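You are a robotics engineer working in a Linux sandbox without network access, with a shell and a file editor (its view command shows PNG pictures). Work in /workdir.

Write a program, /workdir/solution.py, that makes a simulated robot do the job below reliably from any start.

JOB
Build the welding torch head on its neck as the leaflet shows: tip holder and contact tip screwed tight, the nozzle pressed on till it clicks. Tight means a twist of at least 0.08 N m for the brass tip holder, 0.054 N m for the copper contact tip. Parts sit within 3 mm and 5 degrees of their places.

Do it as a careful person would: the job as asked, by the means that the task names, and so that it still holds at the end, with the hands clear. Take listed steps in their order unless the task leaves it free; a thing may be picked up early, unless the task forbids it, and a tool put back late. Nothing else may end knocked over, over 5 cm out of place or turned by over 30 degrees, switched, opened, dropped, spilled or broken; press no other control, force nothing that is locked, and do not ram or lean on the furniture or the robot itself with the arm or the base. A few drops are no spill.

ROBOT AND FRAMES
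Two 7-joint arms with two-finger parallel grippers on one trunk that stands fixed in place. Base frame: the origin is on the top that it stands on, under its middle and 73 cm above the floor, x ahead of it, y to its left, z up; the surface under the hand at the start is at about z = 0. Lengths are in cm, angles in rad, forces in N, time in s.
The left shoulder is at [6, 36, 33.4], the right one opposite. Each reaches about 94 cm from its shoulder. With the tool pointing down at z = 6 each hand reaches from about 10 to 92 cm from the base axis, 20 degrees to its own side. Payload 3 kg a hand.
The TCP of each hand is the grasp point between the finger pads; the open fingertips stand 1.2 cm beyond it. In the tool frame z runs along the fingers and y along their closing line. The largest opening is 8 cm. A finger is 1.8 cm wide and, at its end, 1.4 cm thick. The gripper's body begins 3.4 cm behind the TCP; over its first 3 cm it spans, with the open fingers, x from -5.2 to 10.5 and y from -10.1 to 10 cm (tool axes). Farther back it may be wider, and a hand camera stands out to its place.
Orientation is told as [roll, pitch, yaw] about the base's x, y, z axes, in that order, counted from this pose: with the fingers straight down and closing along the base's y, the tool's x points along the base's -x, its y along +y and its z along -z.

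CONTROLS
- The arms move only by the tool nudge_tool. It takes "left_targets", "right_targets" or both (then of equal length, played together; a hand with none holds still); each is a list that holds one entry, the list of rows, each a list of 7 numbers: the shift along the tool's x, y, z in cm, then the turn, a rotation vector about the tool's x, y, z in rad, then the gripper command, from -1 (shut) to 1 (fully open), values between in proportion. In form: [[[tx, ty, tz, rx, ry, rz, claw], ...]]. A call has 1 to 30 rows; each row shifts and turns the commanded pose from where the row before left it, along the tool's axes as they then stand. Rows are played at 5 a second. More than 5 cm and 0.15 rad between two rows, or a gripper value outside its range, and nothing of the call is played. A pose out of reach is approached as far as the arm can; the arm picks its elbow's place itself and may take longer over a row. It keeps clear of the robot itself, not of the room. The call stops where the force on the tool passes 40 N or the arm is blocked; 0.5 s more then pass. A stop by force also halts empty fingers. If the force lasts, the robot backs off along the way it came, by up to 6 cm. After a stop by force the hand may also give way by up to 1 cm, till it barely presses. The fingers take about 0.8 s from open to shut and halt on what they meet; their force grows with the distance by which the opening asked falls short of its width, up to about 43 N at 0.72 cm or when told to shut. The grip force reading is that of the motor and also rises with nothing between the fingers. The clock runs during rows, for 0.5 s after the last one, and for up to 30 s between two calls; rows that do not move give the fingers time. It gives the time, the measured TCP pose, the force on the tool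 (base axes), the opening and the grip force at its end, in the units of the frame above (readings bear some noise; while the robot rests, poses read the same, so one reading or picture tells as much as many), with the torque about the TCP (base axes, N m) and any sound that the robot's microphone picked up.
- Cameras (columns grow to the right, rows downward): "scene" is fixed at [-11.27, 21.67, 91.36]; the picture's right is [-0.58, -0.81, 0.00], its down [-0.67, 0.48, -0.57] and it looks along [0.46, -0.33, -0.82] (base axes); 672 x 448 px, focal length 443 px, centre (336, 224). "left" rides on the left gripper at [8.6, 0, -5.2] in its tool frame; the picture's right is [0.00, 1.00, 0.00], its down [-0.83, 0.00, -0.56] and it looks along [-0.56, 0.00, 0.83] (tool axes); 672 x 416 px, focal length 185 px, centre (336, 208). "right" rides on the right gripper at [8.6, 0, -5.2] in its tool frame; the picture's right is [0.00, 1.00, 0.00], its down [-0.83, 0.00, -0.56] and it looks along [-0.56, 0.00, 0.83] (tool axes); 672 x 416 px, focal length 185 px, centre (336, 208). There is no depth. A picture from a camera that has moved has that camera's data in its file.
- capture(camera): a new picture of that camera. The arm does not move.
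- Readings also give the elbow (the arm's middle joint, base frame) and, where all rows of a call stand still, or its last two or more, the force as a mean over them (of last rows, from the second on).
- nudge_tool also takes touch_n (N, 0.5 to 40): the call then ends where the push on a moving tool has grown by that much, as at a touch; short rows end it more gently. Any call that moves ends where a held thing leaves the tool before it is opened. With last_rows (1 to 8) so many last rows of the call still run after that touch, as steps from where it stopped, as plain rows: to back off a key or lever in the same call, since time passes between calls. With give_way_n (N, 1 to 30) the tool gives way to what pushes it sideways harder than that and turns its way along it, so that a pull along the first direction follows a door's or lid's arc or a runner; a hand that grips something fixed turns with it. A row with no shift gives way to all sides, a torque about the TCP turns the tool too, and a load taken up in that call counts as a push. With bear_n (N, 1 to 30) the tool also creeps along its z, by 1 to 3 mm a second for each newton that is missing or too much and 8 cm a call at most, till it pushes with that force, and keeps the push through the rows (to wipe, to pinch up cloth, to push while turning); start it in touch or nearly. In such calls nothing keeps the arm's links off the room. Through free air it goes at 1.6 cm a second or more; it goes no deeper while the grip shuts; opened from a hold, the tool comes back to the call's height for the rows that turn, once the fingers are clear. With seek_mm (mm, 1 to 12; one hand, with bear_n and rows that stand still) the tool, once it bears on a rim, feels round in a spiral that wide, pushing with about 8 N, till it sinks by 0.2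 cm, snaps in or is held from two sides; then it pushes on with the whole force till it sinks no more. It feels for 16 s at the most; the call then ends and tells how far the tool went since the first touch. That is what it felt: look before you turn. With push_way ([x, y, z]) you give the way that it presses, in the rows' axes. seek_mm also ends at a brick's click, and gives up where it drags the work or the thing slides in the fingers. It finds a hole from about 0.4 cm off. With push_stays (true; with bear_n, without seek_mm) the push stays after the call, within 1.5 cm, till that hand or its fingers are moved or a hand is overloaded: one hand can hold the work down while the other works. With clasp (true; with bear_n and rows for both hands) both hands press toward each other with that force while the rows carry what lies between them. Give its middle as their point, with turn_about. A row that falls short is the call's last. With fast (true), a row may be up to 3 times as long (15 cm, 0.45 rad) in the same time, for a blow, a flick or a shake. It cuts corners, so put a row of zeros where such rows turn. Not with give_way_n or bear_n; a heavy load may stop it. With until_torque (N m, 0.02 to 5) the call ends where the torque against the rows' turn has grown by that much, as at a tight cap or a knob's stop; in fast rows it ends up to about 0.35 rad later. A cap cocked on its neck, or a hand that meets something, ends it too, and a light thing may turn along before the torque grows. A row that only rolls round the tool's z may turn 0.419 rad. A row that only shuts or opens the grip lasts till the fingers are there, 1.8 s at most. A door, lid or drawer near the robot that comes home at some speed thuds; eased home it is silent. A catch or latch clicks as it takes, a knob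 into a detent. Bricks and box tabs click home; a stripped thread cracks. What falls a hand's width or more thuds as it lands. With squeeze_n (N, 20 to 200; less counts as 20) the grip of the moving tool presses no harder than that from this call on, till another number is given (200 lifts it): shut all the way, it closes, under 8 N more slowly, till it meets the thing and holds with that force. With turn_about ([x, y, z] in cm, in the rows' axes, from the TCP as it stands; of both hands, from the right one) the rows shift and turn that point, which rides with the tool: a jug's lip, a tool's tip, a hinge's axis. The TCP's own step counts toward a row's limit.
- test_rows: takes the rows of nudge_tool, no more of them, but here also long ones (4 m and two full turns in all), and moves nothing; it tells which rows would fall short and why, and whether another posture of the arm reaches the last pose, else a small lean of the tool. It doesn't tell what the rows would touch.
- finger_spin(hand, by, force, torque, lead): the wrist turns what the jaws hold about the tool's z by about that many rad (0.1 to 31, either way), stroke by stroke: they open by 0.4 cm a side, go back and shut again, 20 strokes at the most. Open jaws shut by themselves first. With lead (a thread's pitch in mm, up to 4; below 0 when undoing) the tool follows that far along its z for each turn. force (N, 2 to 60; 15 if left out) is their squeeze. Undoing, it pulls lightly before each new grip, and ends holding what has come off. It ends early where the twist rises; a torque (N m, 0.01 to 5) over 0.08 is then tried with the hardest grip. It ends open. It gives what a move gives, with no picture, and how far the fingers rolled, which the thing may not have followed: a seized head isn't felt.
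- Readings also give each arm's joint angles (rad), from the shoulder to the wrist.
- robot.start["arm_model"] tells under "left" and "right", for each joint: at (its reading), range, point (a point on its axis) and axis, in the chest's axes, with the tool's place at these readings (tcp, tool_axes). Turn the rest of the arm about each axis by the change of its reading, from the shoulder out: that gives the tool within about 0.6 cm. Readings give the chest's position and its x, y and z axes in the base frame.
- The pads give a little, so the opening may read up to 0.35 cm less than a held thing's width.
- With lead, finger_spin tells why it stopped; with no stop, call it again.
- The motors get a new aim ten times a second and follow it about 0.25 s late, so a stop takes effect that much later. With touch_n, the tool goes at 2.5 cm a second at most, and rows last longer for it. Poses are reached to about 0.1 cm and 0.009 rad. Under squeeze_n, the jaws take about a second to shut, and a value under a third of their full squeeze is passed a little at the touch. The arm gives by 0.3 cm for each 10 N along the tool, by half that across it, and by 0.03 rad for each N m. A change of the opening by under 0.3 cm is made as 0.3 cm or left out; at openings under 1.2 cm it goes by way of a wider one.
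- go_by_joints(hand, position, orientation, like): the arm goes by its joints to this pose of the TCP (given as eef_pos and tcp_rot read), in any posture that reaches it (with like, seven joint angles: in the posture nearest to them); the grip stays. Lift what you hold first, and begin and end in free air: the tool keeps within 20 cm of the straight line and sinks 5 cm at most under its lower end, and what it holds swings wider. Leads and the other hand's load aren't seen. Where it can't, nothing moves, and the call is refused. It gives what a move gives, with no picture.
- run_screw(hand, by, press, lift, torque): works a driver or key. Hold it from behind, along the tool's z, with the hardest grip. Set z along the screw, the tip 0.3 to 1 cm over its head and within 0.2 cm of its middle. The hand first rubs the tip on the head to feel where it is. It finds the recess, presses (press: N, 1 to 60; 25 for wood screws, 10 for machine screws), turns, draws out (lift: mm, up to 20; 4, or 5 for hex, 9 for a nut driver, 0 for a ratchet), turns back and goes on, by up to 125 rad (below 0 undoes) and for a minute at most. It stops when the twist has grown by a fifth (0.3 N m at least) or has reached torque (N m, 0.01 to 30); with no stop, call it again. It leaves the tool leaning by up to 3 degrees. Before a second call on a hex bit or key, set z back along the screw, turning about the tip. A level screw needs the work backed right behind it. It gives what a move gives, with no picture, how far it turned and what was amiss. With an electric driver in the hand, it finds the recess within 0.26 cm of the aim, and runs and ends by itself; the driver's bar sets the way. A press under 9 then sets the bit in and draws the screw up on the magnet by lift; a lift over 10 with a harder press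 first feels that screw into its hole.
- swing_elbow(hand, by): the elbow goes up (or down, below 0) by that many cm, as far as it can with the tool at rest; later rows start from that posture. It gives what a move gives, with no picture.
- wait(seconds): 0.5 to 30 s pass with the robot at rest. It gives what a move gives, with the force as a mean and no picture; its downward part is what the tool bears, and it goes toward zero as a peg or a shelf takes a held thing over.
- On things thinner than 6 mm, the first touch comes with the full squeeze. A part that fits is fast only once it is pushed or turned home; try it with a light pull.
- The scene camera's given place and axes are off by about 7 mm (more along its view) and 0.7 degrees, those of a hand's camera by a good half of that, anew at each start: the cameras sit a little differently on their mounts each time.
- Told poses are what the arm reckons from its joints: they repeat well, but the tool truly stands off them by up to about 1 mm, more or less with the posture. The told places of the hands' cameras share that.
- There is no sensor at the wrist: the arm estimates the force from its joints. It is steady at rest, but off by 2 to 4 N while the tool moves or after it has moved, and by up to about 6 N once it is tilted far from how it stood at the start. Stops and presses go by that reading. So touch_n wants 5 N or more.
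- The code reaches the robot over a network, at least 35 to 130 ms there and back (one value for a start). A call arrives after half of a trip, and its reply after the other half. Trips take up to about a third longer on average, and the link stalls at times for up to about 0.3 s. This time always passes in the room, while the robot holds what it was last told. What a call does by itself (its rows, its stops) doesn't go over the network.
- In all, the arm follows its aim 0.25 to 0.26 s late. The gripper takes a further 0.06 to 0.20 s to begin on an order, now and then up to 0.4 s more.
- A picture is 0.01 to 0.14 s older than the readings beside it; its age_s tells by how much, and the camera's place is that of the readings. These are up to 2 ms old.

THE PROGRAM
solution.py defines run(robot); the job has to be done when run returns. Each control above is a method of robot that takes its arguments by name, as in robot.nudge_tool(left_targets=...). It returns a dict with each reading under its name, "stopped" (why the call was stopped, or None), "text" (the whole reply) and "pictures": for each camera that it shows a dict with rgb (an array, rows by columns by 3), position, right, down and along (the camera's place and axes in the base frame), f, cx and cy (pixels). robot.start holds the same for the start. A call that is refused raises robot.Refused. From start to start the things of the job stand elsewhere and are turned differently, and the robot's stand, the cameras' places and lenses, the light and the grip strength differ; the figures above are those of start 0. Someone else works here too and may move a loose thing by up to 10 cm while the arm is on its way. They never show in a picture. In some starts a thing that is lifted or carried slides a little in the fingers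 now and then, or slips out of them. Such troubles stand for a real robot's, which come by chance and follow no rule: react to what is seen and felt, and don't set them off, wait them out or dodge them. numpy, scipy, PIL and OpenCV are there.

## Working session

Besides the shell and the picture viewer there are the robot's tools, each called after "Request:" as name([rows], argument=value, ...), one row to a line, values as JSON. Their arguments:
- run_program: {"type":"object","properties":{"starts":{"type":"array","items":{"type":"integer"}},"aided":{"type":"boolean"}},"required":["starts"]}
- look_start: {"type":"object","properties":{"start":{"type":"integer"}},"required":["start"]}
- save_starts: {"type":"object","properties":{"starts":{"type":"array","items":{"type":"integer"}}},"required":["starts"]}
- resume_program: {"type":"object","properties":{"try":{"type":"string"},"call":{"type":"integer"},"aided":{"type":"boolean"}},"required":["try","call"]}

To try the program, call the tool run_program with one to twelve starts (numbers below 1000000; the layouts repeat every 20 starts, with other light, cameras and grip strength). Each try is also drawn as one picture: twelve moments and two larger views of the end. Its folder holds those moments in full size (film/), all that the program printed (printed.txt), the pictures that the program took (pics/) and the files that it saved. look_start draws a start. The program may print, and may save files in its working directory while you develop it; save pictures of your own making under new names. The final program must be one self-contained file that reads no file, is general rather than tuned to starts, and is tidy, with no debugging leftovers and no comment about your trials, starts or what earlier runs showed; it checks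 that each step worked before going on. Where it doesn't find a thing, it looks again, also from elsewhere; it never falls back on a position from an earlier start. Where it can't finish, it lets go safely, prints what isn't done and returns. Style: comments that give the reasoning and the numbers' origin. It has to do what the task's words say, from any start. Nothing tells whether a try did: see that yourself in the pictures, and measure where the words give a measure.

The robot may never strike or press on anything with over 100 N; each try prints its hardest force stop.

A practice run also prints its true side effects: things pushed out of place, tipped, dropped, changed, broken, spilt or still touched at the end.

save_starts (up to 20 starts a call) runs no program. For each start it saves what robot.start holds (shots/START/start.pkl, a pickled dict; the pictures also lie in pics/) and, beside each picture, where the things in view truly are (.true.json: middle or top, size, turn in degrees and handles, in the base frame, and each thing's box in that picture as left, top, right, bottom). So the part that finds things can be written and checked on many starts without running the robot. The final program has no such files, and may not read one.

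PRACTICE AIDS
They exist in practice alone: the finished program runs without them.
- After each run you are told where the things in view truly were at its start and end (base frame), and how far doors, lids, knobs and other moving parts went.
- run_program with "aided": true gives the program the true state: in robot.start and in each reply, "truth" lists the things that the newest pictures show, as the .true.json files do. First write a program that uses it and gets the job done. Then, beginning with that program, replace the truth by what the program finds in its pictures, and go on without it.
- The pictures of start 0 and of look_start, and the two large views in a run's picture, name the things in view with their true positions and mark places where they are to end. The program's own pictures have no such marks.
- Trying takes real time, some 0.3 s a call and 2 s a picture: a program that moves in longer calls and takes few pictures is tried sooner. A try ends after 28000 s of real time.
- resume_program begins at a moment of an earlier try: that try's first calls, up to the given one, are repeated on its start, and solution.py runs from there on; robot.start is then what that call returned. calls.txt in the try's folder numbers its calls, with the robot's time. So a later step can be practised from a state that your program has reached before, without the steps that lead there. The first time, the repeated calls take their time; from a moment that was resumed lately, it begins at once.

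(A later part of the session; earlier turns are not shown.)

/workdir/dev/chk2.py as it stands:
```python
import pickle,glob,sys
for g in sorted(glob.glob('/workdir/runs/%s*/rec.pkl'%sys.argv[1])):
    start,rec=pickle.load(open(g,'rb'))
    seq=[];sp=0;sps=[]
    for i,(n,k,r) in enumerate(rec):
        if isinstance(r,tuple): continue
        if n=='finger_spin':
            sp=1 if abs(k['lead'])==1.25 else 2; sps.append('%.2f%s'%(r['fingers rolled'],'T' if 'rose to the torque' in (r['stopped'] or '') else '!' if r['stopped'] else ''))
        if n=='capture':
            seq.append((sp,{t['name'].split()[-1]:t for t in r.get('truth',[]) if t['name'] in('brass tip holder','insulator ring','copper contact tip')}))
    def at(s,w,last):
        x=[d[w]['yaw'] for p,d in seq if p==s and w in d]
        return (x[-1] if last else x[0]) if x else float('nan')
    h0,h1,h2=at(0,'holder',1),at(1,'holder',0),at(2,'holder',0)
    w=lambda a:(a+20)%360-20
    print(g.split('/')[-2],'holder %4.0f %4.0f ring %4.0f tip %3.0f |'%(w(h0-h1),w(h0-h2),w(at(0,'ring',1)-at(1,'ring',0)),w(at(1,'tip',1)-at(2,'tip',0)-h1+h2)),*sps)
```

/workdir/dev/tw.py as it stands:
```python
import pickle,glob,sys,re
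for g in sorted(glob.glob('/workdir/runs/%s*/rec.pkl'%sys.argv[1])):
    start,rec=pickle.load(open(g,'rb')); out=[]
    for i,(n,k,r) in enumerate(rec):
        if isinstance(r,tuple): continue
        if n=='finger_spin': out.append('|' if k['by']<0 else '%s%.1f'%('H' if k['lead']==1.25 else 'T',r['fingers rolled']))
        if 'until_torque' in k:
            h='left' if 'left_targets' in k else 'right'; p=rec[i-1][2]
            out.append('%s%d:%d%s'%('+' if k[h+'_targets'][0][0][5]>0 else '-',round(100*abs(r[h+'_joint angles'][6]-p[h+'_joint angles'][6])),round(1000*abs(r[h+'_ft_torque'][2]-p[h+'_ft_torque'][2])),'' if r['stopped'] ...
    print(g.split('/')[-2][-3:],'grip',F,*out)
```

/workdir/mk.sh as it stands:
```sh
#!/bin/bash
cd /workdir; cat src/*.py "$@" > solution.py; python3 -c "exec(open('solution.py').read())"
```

```bash
cd /workdir; ./mk.sh; cmp solution.py final_075.py && echo "clean build restored"; python3 dev/chk2.py 076 | cut -c1-150; python3 dev/tw.py 076 | cut -c1-220; grep -n "passed its limit" runs/076*/log.txt | cut -c1-230
```

```text
clean build restored
076_start412 holder   25   25 ring    0 tip   1 | 20.25 6.28T -4.00 3.33T 20.25 4.54T
076_start413 holder   16   16 ring    1 tip   0 | 19.55 7.29T -4.00 4.43T 16.93 8.15T
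076_start414 holder   -5   -5 ring    3 tip  -1 | 20.07 6.79T -4.00 0.96T 20.25 4.55T
076_start415 holder   14   14 ring    0 tip  -3 | 17.28 10.72T -4.00 2.67T 17.10 12.57 0.23T
076_start416 holder   -9   -9 ring    1 tip  -5 | 20.07 6.98T -4.00 1.73T 20.07 4.99T
076_start417 holder   -6   -6 ring  -16 tip  -9 | 19.37 13.82T -4.00 1.12T 19.20 5.64T
076_start418 holder   -2   -2 ring    0 tip -12 | 20.07 13.12T -4.00 1.89T 20.07 12.81 9.08 5.78T
076_start419 holder    3    3 ring    0 tip   0 | 19.20 7.94T -4.00 3.42T 19.02 5.45T
076_start420 holder    2    2 ring    1 tip   0 | 20.25 6.98T -4.00 2.29T 17.10 7.70T
076_start423 holder   22   22 ring    0 tip  -7 | 19.37 7.24T -4.00 4.29T 17.63 10.54T -4.00 5.67T
076_start428 holder   -1   -1 ring   -3 tip  -6 | 20.25 6.79T -4.00 1.54T -4.00 4.36T 20.25 5.01T
076_start429 holder   19   19 ring    1 tip   0 | 17.10 9.76T -4.00 3.19T 20.25 4.75T
412 grip 38.9 H20.2 H6.3 | H3.3 +4:70 -1:80 +2:110 T20.2 T4.5 +2:110 -2:210 +43:80f
413 grip 35.4 H19.5 H7.3 | H4.4 +36:20 -1:90 +7:240 T16.9 T8.2 +15:70 -5:20 +2:30
414 grip 22.7 H20.1 H6.8 | H1.0 +42:0f +20:60 -1:100 +25:10 T20.2 T4.6 +9:30 -10:30 +28:10
415 grip 38.0 H17.3 H10.7 | H2.7 +6:40 -1:10 +9:130 T17.1 T12.6 T0.2 +2:10 -1:40 +1:0
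416 grip 25.1 H20.1 H7.0 | H1.7 +2:10 -1:70 +30:50 T20.1 T5.0 +44:70f +11:40 -1:20 +4:30
417 grip 29.3 H19.4 H13.8 | H1.1 +4:20 -4:10 +44:160f T19.2 T5.6 +45:0f +2:10 -4:20 +4:60
418 grip 29.8 H20.1 H13.1 | H1.9 +2:20 -2:20 +43:70f T20.1 T12.8 T9.1 T5.8 +8:60 -1:50 +20:0
419 grip 25.2 H19.2 H7.9 | H3.4 +2:0 -2:90 +44:50f T19.0 T5.4 +2:20 -3:20 +13:40
420 grip 43.8 H20.2 H7.0 | H2.3 +6:130 -1:60 +1:80 T17.1 T7.7 +2:0 -1:0 +3:40
423 grip 26.8 H19.4 H7.2 | H4.3 +19:30 -1:10 +44:40f T17.6 T10.5 +2:20 -10:0f | T5.7 +16:30 -1:50 +18:30
428 grip 29.2 H20.2 H6.8 | H1.5 +3:70 -9:110f | H4.4 +1:40 -1:20 +6:40 T20.2 T5.0 +20:70 -1:40 +4:80
429 grip 34.9 H17.1 H9.8 | H3.2 +1:80 -1:20 +1:10 T20.2 T4.7 +34:40 -4:90 +16:90
runs/076_start415/log.txt:715:#573 nudge r t 1192.8 [37.02, -8.0, 10.25] [0.0, 0.002, 0.501] op 2.46 F [0.9, -0.9, 3.7] targets=9 touch_n=25 stopped in row 6 (right hand): the force on the tool passed its limit  heard: snap
runs/076_start419/log.txt:892:#719 nudge l t 1388.2 [37.05, 11.84, 10.29] [-0.002, 0.0, -0.499] op 2.48 F [-1.4, 0.1, -0.8] targets=8 touch_n=25 stopped in row 5 (left hand): the force on the tool passed its limit a heard: snap
```

```bash
cd /workdir; grep -n -B28 "finds no clear way" runs/076_start419/log.txt | cut -c1-210
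```

```text
749-  = shows (v608, nozzle@[12.91  5.78  1.16]/[ 0.5  -0.86  0.  ]) -> True 0.0s
750-  = ways [580, 589, 598, 608] ((0.867, nozzle@[12.89  5.78  1.14]/[ 0.5  -0.86  0.  ]), (0.714, nozzle@[12.85  5.86  1.18]/[-0.49  0.86  0.09]))
751-  = settle (nozzle@[12.91  5.78  1.16]/[ 0.5  -0.86  0.  ], (v580, v589, v598, v608)) -> nozzle@[12.89  5.78  1.16]/[ 0.5  -0.86  0.  ] 0.2s
752-#609 nudge r t 1214.7 [12.91, 5.79, 4.64] [0.005, 0.697, -0.621] op 4.4 F [-0.3, 0.7, 0.2] targets=4 
753-#610 nudge r t 1217.9 [12.89, 5.76, 1.61] [0.005, 0.697, -0.621] op 4.4 F [-0.5, 0.8, 1.3] targets=13 touch_n=7.0 
754-#611 capture right ring [37.0, 12.0, 7.6]/0 diffuser [37.0, 12.0, 9.3]/0 holder [37.0, 12.0, 9.5]/0 tip [37.0, 12.0, 11.7]/0 nozzle [12.9, 5.8, 1.2]/90
755-  = shows (v611, nozzle@[12.89  5.78  1.16]/[ 0.5  -0.86  0.  ]) -> True 0.0s
756-  = ways [580, 589, 598, 608, 611] ((0.865, nozzle@[12.89  5.77  1.14]/[ 0.5  -0.86  0.  ]), (0.715, nozzle@[12.84  5.85  1.18]/[-0.5   0.86  0.09]))
757-  = settle (nozzle@[12.89  5.78  1.16]/[ 0.5  -0.86  0.  ], (v580, v589, v598, v608, v611)) -> nozzle@[12.89  5.77  1.17]/[ 0.5  -0.86  0.  ] 0.2s
758-#612 nudge r t 1219.7 [12.89, 5.76, 1.62] [0.005, 0.697, -0.621] op 4.4 F [-0.5, 0.8, 1.3] targets=4 
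759-#613 nudge r t 1220.8 [12.88, 5.76, 1.62] [0.005, 0.697, -0.621] op 2.48 F [-0.9, 0.7, 1.8] targets=1 squeeze=40 
760-  = grip nozzle@[12.89  5.77  1.17]/[ 0.5  -0.86  0.  ] held nozzle@[-0.29  0.    0.35]/[-0.77 -0.   -0.64]
761-#614 nudge r t 1222.0 [12.95, 5.75, 5.08] [0.005, 0.696, -0.619] op 2.48 F [0.4, 0.7, -3.5] targets=3 
762->> set_down (, right)
763-#615 test r eve every row is in reach
764-#616 test r eve every row is in reach
765-#617 nudge r t 1224.8 [12.89, 5.74, 21.02] [0.001, 0.699, -0.625] op 2.48 F [-0.4, 1.5, -2.6] targets=7 
766-#618 go_by_joints REFUSED [20. 14. 21.] it found no way there; nothing moved
767-#619 go_by_joints REFUSED [20. 14. 21.] it found no way there; nothing moved
768-#620 go_by_joints REFUSED [20. 14. 21.] it found no way there; nothing moved
769-#621 nudge r t 1227.0 [12.99, 5.73, 34.95] [0.001, 0.699, -0.625] op 2.48 F [-0.9, -0.5, -1.0] targets=6 
770-#622 go_by r t 1230.0 [20.03, 14.02, 34.99] [0.0, 0.7, 1.572] op 2.48 F [1.0, -3.6, -0.9] 
771-#623 go_by r t 1231.2 [26.01, 6.99, 35.05] [0.0, 0.7, 1.572] op 2.48 F [1.4, -1.3, 0.1] 
772-#624 go_by r t 1234.8 [41.3, -55.37, 41.86] [-0.004, -0.012, 0.001] op 2.48 F [1.8, -0.1, -0.7] 
773-#625 go_by_joints REFUSED [20. 14. 21.] it found no way there; nothing moved
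774-#626 go_by_joints REFUSED [20. 14. 21.] it found no way there; nothing moved
775-#627 go_by r t 1239.5 [20.0, 14.05, 34.97] [0.002, 0.7, 1.569] op 2.48 F [3.3, -3.7, 0.0] 
776-#628 go_by r t 1240.7 [26.01, 7.0, 35.03] [0.002, 0.698, 1.569] op 2.48 F [0.4, -1.9, -2.9] 
777:!! Attempt 1: the right arm finds no clear way.
```

```bash
cd /workdir && cmp solution.py final_075.py && echo same && wc -l solution.py && python3 -m py_compile solution.py && echo compiles && grep -nE "open\(|pickle|truth|np\.load|imread|imwrite|\.save\(|start [0-9]|TODO|debug" solution.py | head -20; ls -d */ | head -40
```

```text
same
1821 solution.py
compiles
__pycache__/
dev/
pics/
runs/
shots/
src/
src_bak032/
src_bak043/
src_bak047/
src_bak049/
src_bak065/
src_bak071/
src_bak075/
src_old/
start0/
```

```bash
cd /workdir && sed -n 1,90p solution.py && echo ... && tail -120 solution.py
```

```text
"""Builds a welding torch head on its neck: insulator ring, tip holder (screwed), gas diffuser,
contact tip (screwed) and gas nozzle (pressed till it clicks), in the leaflet's order.

Each hand camera is first calibrated on its own fingers. A survey from high up then finds the
neck, the loose parts and what must not be touched. Parts are placed by fitting their outlines,
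as turned shapes, to the pictures, and are looked at again on the way down to them. A part that
stands is taken from above; one that lies is passed to the other hand, which takes it by its top
end. It is lowered onto the neck by feel, and each further step is chosen by what the neck then
shows. After a slip, or where a part has been moved, the robot frees its hands and looks afresh.

Lengths are in cm, angles in rad and forces in N. A pose is a place p with a matrix R whose
columns are the tool's axes, both in the base frame. The sizes of the parts and of the bench's
fittings were measured in the hand cameras' pictures; none of their places is assumed.
"""
from typing import NamedTuple

import cv2
import numpy as np
from scipy import ndimage
from scipy.optimize import least_squares
from scipy.spatial.transform import Rotation

UP = np.array([0.0, 0.0, 1.0])
TOOL_DOWN = np.diag([-1.0, 1.0, -1.0])  # the tool's axes at roll = pitch = yaw = 0


# ---------------------------------------------------------------- geometry

def unit(v):
    return v / np.linalg.norm(v, axis=-1, keepdims=True)


def turn(rotvec):
    return Rotation.from_rotvec(rotvec).as_matrix()


def rotvec_of(R):
    return Rotation.from_matrix(R).as_rotvec()


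def angle_between(A, B):
    return np.linalg.norm(rotvec_of(A.T @ B))


def bend(a, b):
    """The shortest turn from direction a to direction b."""
    normal = np.cross(a, b)
    return turn(unit(normal + 1e-12) * np.arctan2(np.linalg.norm(normal), a @ b))


def heading(angle):
    return np.array([np.cos(angle), np.sin(angle), 0.0])


def frame(z, x):
    """Axes with this z, and an x as near as can be to the one given."""
    z = unit(np.asarray(z, float))
    x = unit(x - z * np.dot(x, z))
    return np.column_stack([x, np.cross(z, x), z])


def down(yaw):
    """The tool pointing straight down; its camera then looks toward heading(yaw)."""
    return frame(-UP, -heading(yaw))


def across(axis):
    """Two unit vectors square to an axis and to each other."""
    F = frame(axis, np.eye(3)[np.argmin(np.abs(axis))])
    return F[:, 0], F[:, 1]


def grid(*spans):
    """All combinations of the values along each axis."""
    return np.stack(np.meshgrid(*spans, indexing="ij"), -1).reshape(-1, len(spans))


# ---------------------------------------------------------------- cameras

# The hand camera as built, in the tool frame (from the robot's description).
CAMERA_AT = np.array([8.63, 0.0, -5.18])
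CAMERA_AXES = frame([-0.5618, 0.0, 0.8273], np.array([0.0, 1.0, 0.0]))


def mounted(error):
    """Place and axes of a hand camera in the tool frame, given how it sits off on its mount."""
    return CAMERA_AT + CAMERA_AXES @ error[:3], CAMERA_AXES @ turn(error[3:6])


def sample(image, pixels):
...
                        lead=THREADS[shape][0] * (1 if by > 0 else -1))

    def twist(self, arm, torque, rows):
        """Turn the part between the fingers (below nil: to undo it) till it resists with this twist;
        true if it did within so many rows. They are short, so that the stop comes in time."""
        arm.claw = -1.0
        arm.play(2 * STILL, squeeze_n=200)
        stopped = arm.play(rows * [np.r_[0, 0, 0, 0, 0, 0.015 * np.sign(torque)]], until_torque=abs(torque))
        arm.let_go(1.0)
        return "torque" in (stopped or "")

    def screw(self, arm, solid):
        """Screw a part home; true if it is then so tight that the job's twist doesn't undo it.

        The holder may bind on a ring that lies off centre. That feels like its seat, but comes
        loose at a third of the twist. Backing off tends to centre the ring, so it is done once anyway."""
        shape, tight = solid.shape, THREADS[solid.shape][1]
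        grip = shape.length - (0.2 if shape is HOLDER else 0.8)
        self.take_hold(arm, shape, solid.point(grip)[2])
        for attempt in range(6):
            if attempt:
                self.spin(arm, shape, -BACK_OFF, 60, 0.3)
            # The thread takes up to five turns, and a call makes two or three.
            if not any(self.spin(arm, shape, 31, 22, 1.5 * tight) for _ in range(3)):
                break
            if attempt or shape is TIP:
                self.take_hold(arm, shape, shape.seat + grip)  # the strokes leave the wrist anywhere
                # A slow turn gets past most binds. It need not stop: a weak hand slips at 1.5 times the twist.
                for _ in range(3):
                    if self.twist(arm, 1.8 * tight, 30):
                        break
                if self.twist(arm, -1.2 * tight, 7):
                    self.twist(arm, 1.8 * tight, 30)
                    return True
        arm.let_go()
        return False

    def press(self, arm, solid):
        """Press the nozzle home; true if it clicked, or was down already and took the push."""
        self.take_hold(arm, NOZZLE, solid.point(NOZZLE.top_grip)[2])
        arm.grip(solid)
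        # It snaps in at about 12 N; the arm gives 0.75 cm under the 25 N that are allowed.
        pushed = arm.feel(*self.at_neck(arm, NOZZLE.seat + NOZZLE.top_grip - 1.0), force=25)
        clicked = bool(self.reply.get("heard"))
        arm.let_go()
        return clicked or (pushed and solid.point(0)[2] < NOZZLE.seat + SEATED)

    def look_at_neck(self, arm, shape):
        """The part as it stands on the neck, or None. One view can't tell higher from farther off."""
        height = shape.seat + STANDS_PROUD[shape] + shape.length + 2.0
        arm.rise(height)
        arm.set_opening(6.0)
        self.go(arm, *self.at_neck(arm, height))
        views = []
        for swing in (1.3 * arm.side, 0.0):
            arm.move(*self.at_neck(arm, height, swing))
            views.append(arm.look())
        return find_on_neck(self.room.on_neck(shape, arm.neck), views)

    def fit(self, shape):
        """Each step is chosen by what the neck shows after the one before."""
        fast = not STANDS_PROUD[shape]
        for _ in range(6):
            seen = self.fitter and shape not in self.room.loose and self.look_at_neck(self.fitter, shape)
            if not seen:
                self.put_on(self.fetch(shape))
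                continue
            gap = seen.point(0)[2] - shape.seat
            if fast and gap < SEATED:
                self.room.built.append(shape)
                self.fitter = None
                return
            if not STANDS_PROUD[shape] or gap > STANDS_PROUD[shape] + 0.5:
                self.take_off(self.fitter, seen)
                self.put_on(self.fitter)
            else:
                fast = self.press(self.fitter, seen) if shape is NOZZLE else self.screw(self.fitter, seen)
        raise Trouble(f"the {shape.name} won't go home")

    # -------- the whole

    def recover(self):
        """Back empty hands out the way they came, and put down what a hand holds."""
        for arm in sorted(self.arms, key=lambda arm: arm.held is not None):
            if arm.held and arm.opening > 0.5:
                self.set_down(arm)
            elif not arm.resting:
                if arm.claw == -1:
                    arm.let_go(1.0)
                if arm.p[2] < 30:
                    arm.play(arm.rows(arm.p - 5 * arm.R[:, 2], step=1.0))

    def park(self):
        for arm in sorted(self.arms, key=lambda arm: -arm.side * arm.p[1]):
            arm.rest()

    def persist(self, step, *arguments):
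        """Try a step until it works, with the hands freed after each failure; true if it did."""
        for attempt in range(15):
            try:
                if attempt:
                    self.recover()
                step(*arguments)
                return True
            except (Trouble, self.robot.Refused) as trouble:
                print(f"Attempt {attempt + 1}: {trouble}.")
        return False


def run(robot):
    cell = Cell(robot)
    if cell.persist(cell.prepare):
        cell.persist(cell.clear_neck)
        for shape in PARTS:
            if not cell.persist(cell.fit, shape):
                cell.persist(cell.recover)
                break
    cell.persist(cell.park)
    missing = [shape.name for shape in PARTS if shape not in cell.room.built]
    print("Not fitted: " + ", ".join(missing) + "." if missing else "The torch head is built.")
```

```bash
cd /workdir && ls runs | tail -30; for d in $(ls -d runs/075* 2>/dev/null); do echo "== $d"; ls $d | head -20 | tr '\n' ' '; echo; [ -f $d/printed.txt ] && cat $d/printed.txt | head -12; done
```

```text
073_start334
073_start335
073_start336
073_start338
073_start339
074_start339
075_start400
075_start401
075_start402
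075_start403
075_start404
075_start405
075_start406
075_start407
075_start408
075_start409
075_start410
075_start411
076_start412
076_start413
076_start414
076_start415
076_start416
076_start417
076_start418
076_start419
076_start420
076_start423
076_start428
076_start429
== runs/075_start400
calls.txt film film.png pics printed.txt solution.py 
The torch head is built.
== runs/075_start401
calls.txt film film.png pics printed.txt solution.py 
The torch head is built.
== runs/075_start402
calls.txt film film.png pics printed.txt solution.py 
Attempt 1: the gas nozzle slipped out of the fingers.
The torch head is built.
== runs/075_start403
calls.txt film film.png pics printed.txt solution.py 
Attempt 1: the tip holder is not where it was seen.
The torch head is built.
== runs/075_start404
calls.txt film film.png pics printed.txt solution.py 
Attempt 1: the insulator ring is not where it was seen.
Attempt 2: the right arm finds no clear way.
The torch head is built.
== runs/075_start405
calls.txt film film.png pics printed.txt solution.py 
The torch head is built.
== runs/075_start406
calls.txt film film.png pics printed.txt solution.py 
Attempt 1: the tip holder slipped out of the fingers.
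The torch head is built.
== runs/075_start407
calls.txt film film.png pics printed.txt solution.py 
Attempt 1: the contact tip slipped out of the fingers.
The torch head is built.
== runs/075_start408
calls.txt film film.png pics printed.txt solution.py 
Attempt 1: the insulator ring is not where it was seen.
Attempt 1: the contact tip sits badly in the fingers.
The torch head is built.
== runs/075_start409
calls.txt film film.png pics printed.txt solution.py 
Attempt 1: the insulator ring is not where it was seen.
Attempt 1: the tip holder slipped out of the fingers.
Attempt 1: the gas diffuser catches on a rim.
The torch head is built.
== runs/075_start410
calls.txt film film.png pics printed.txt solution.py 
The torch head is built.
== runs/075_start411
calls.txt film film.png pics printed.txt solution.py 
The torch head is built.
```

```bash
cd /workdir && for d in runs/075_start*; do cmp -s $d/solution.py solution.py && echo -n "same " || echo -n "DIFF "; done; echo
```

```text
same same same same same same same same same same same same 
```

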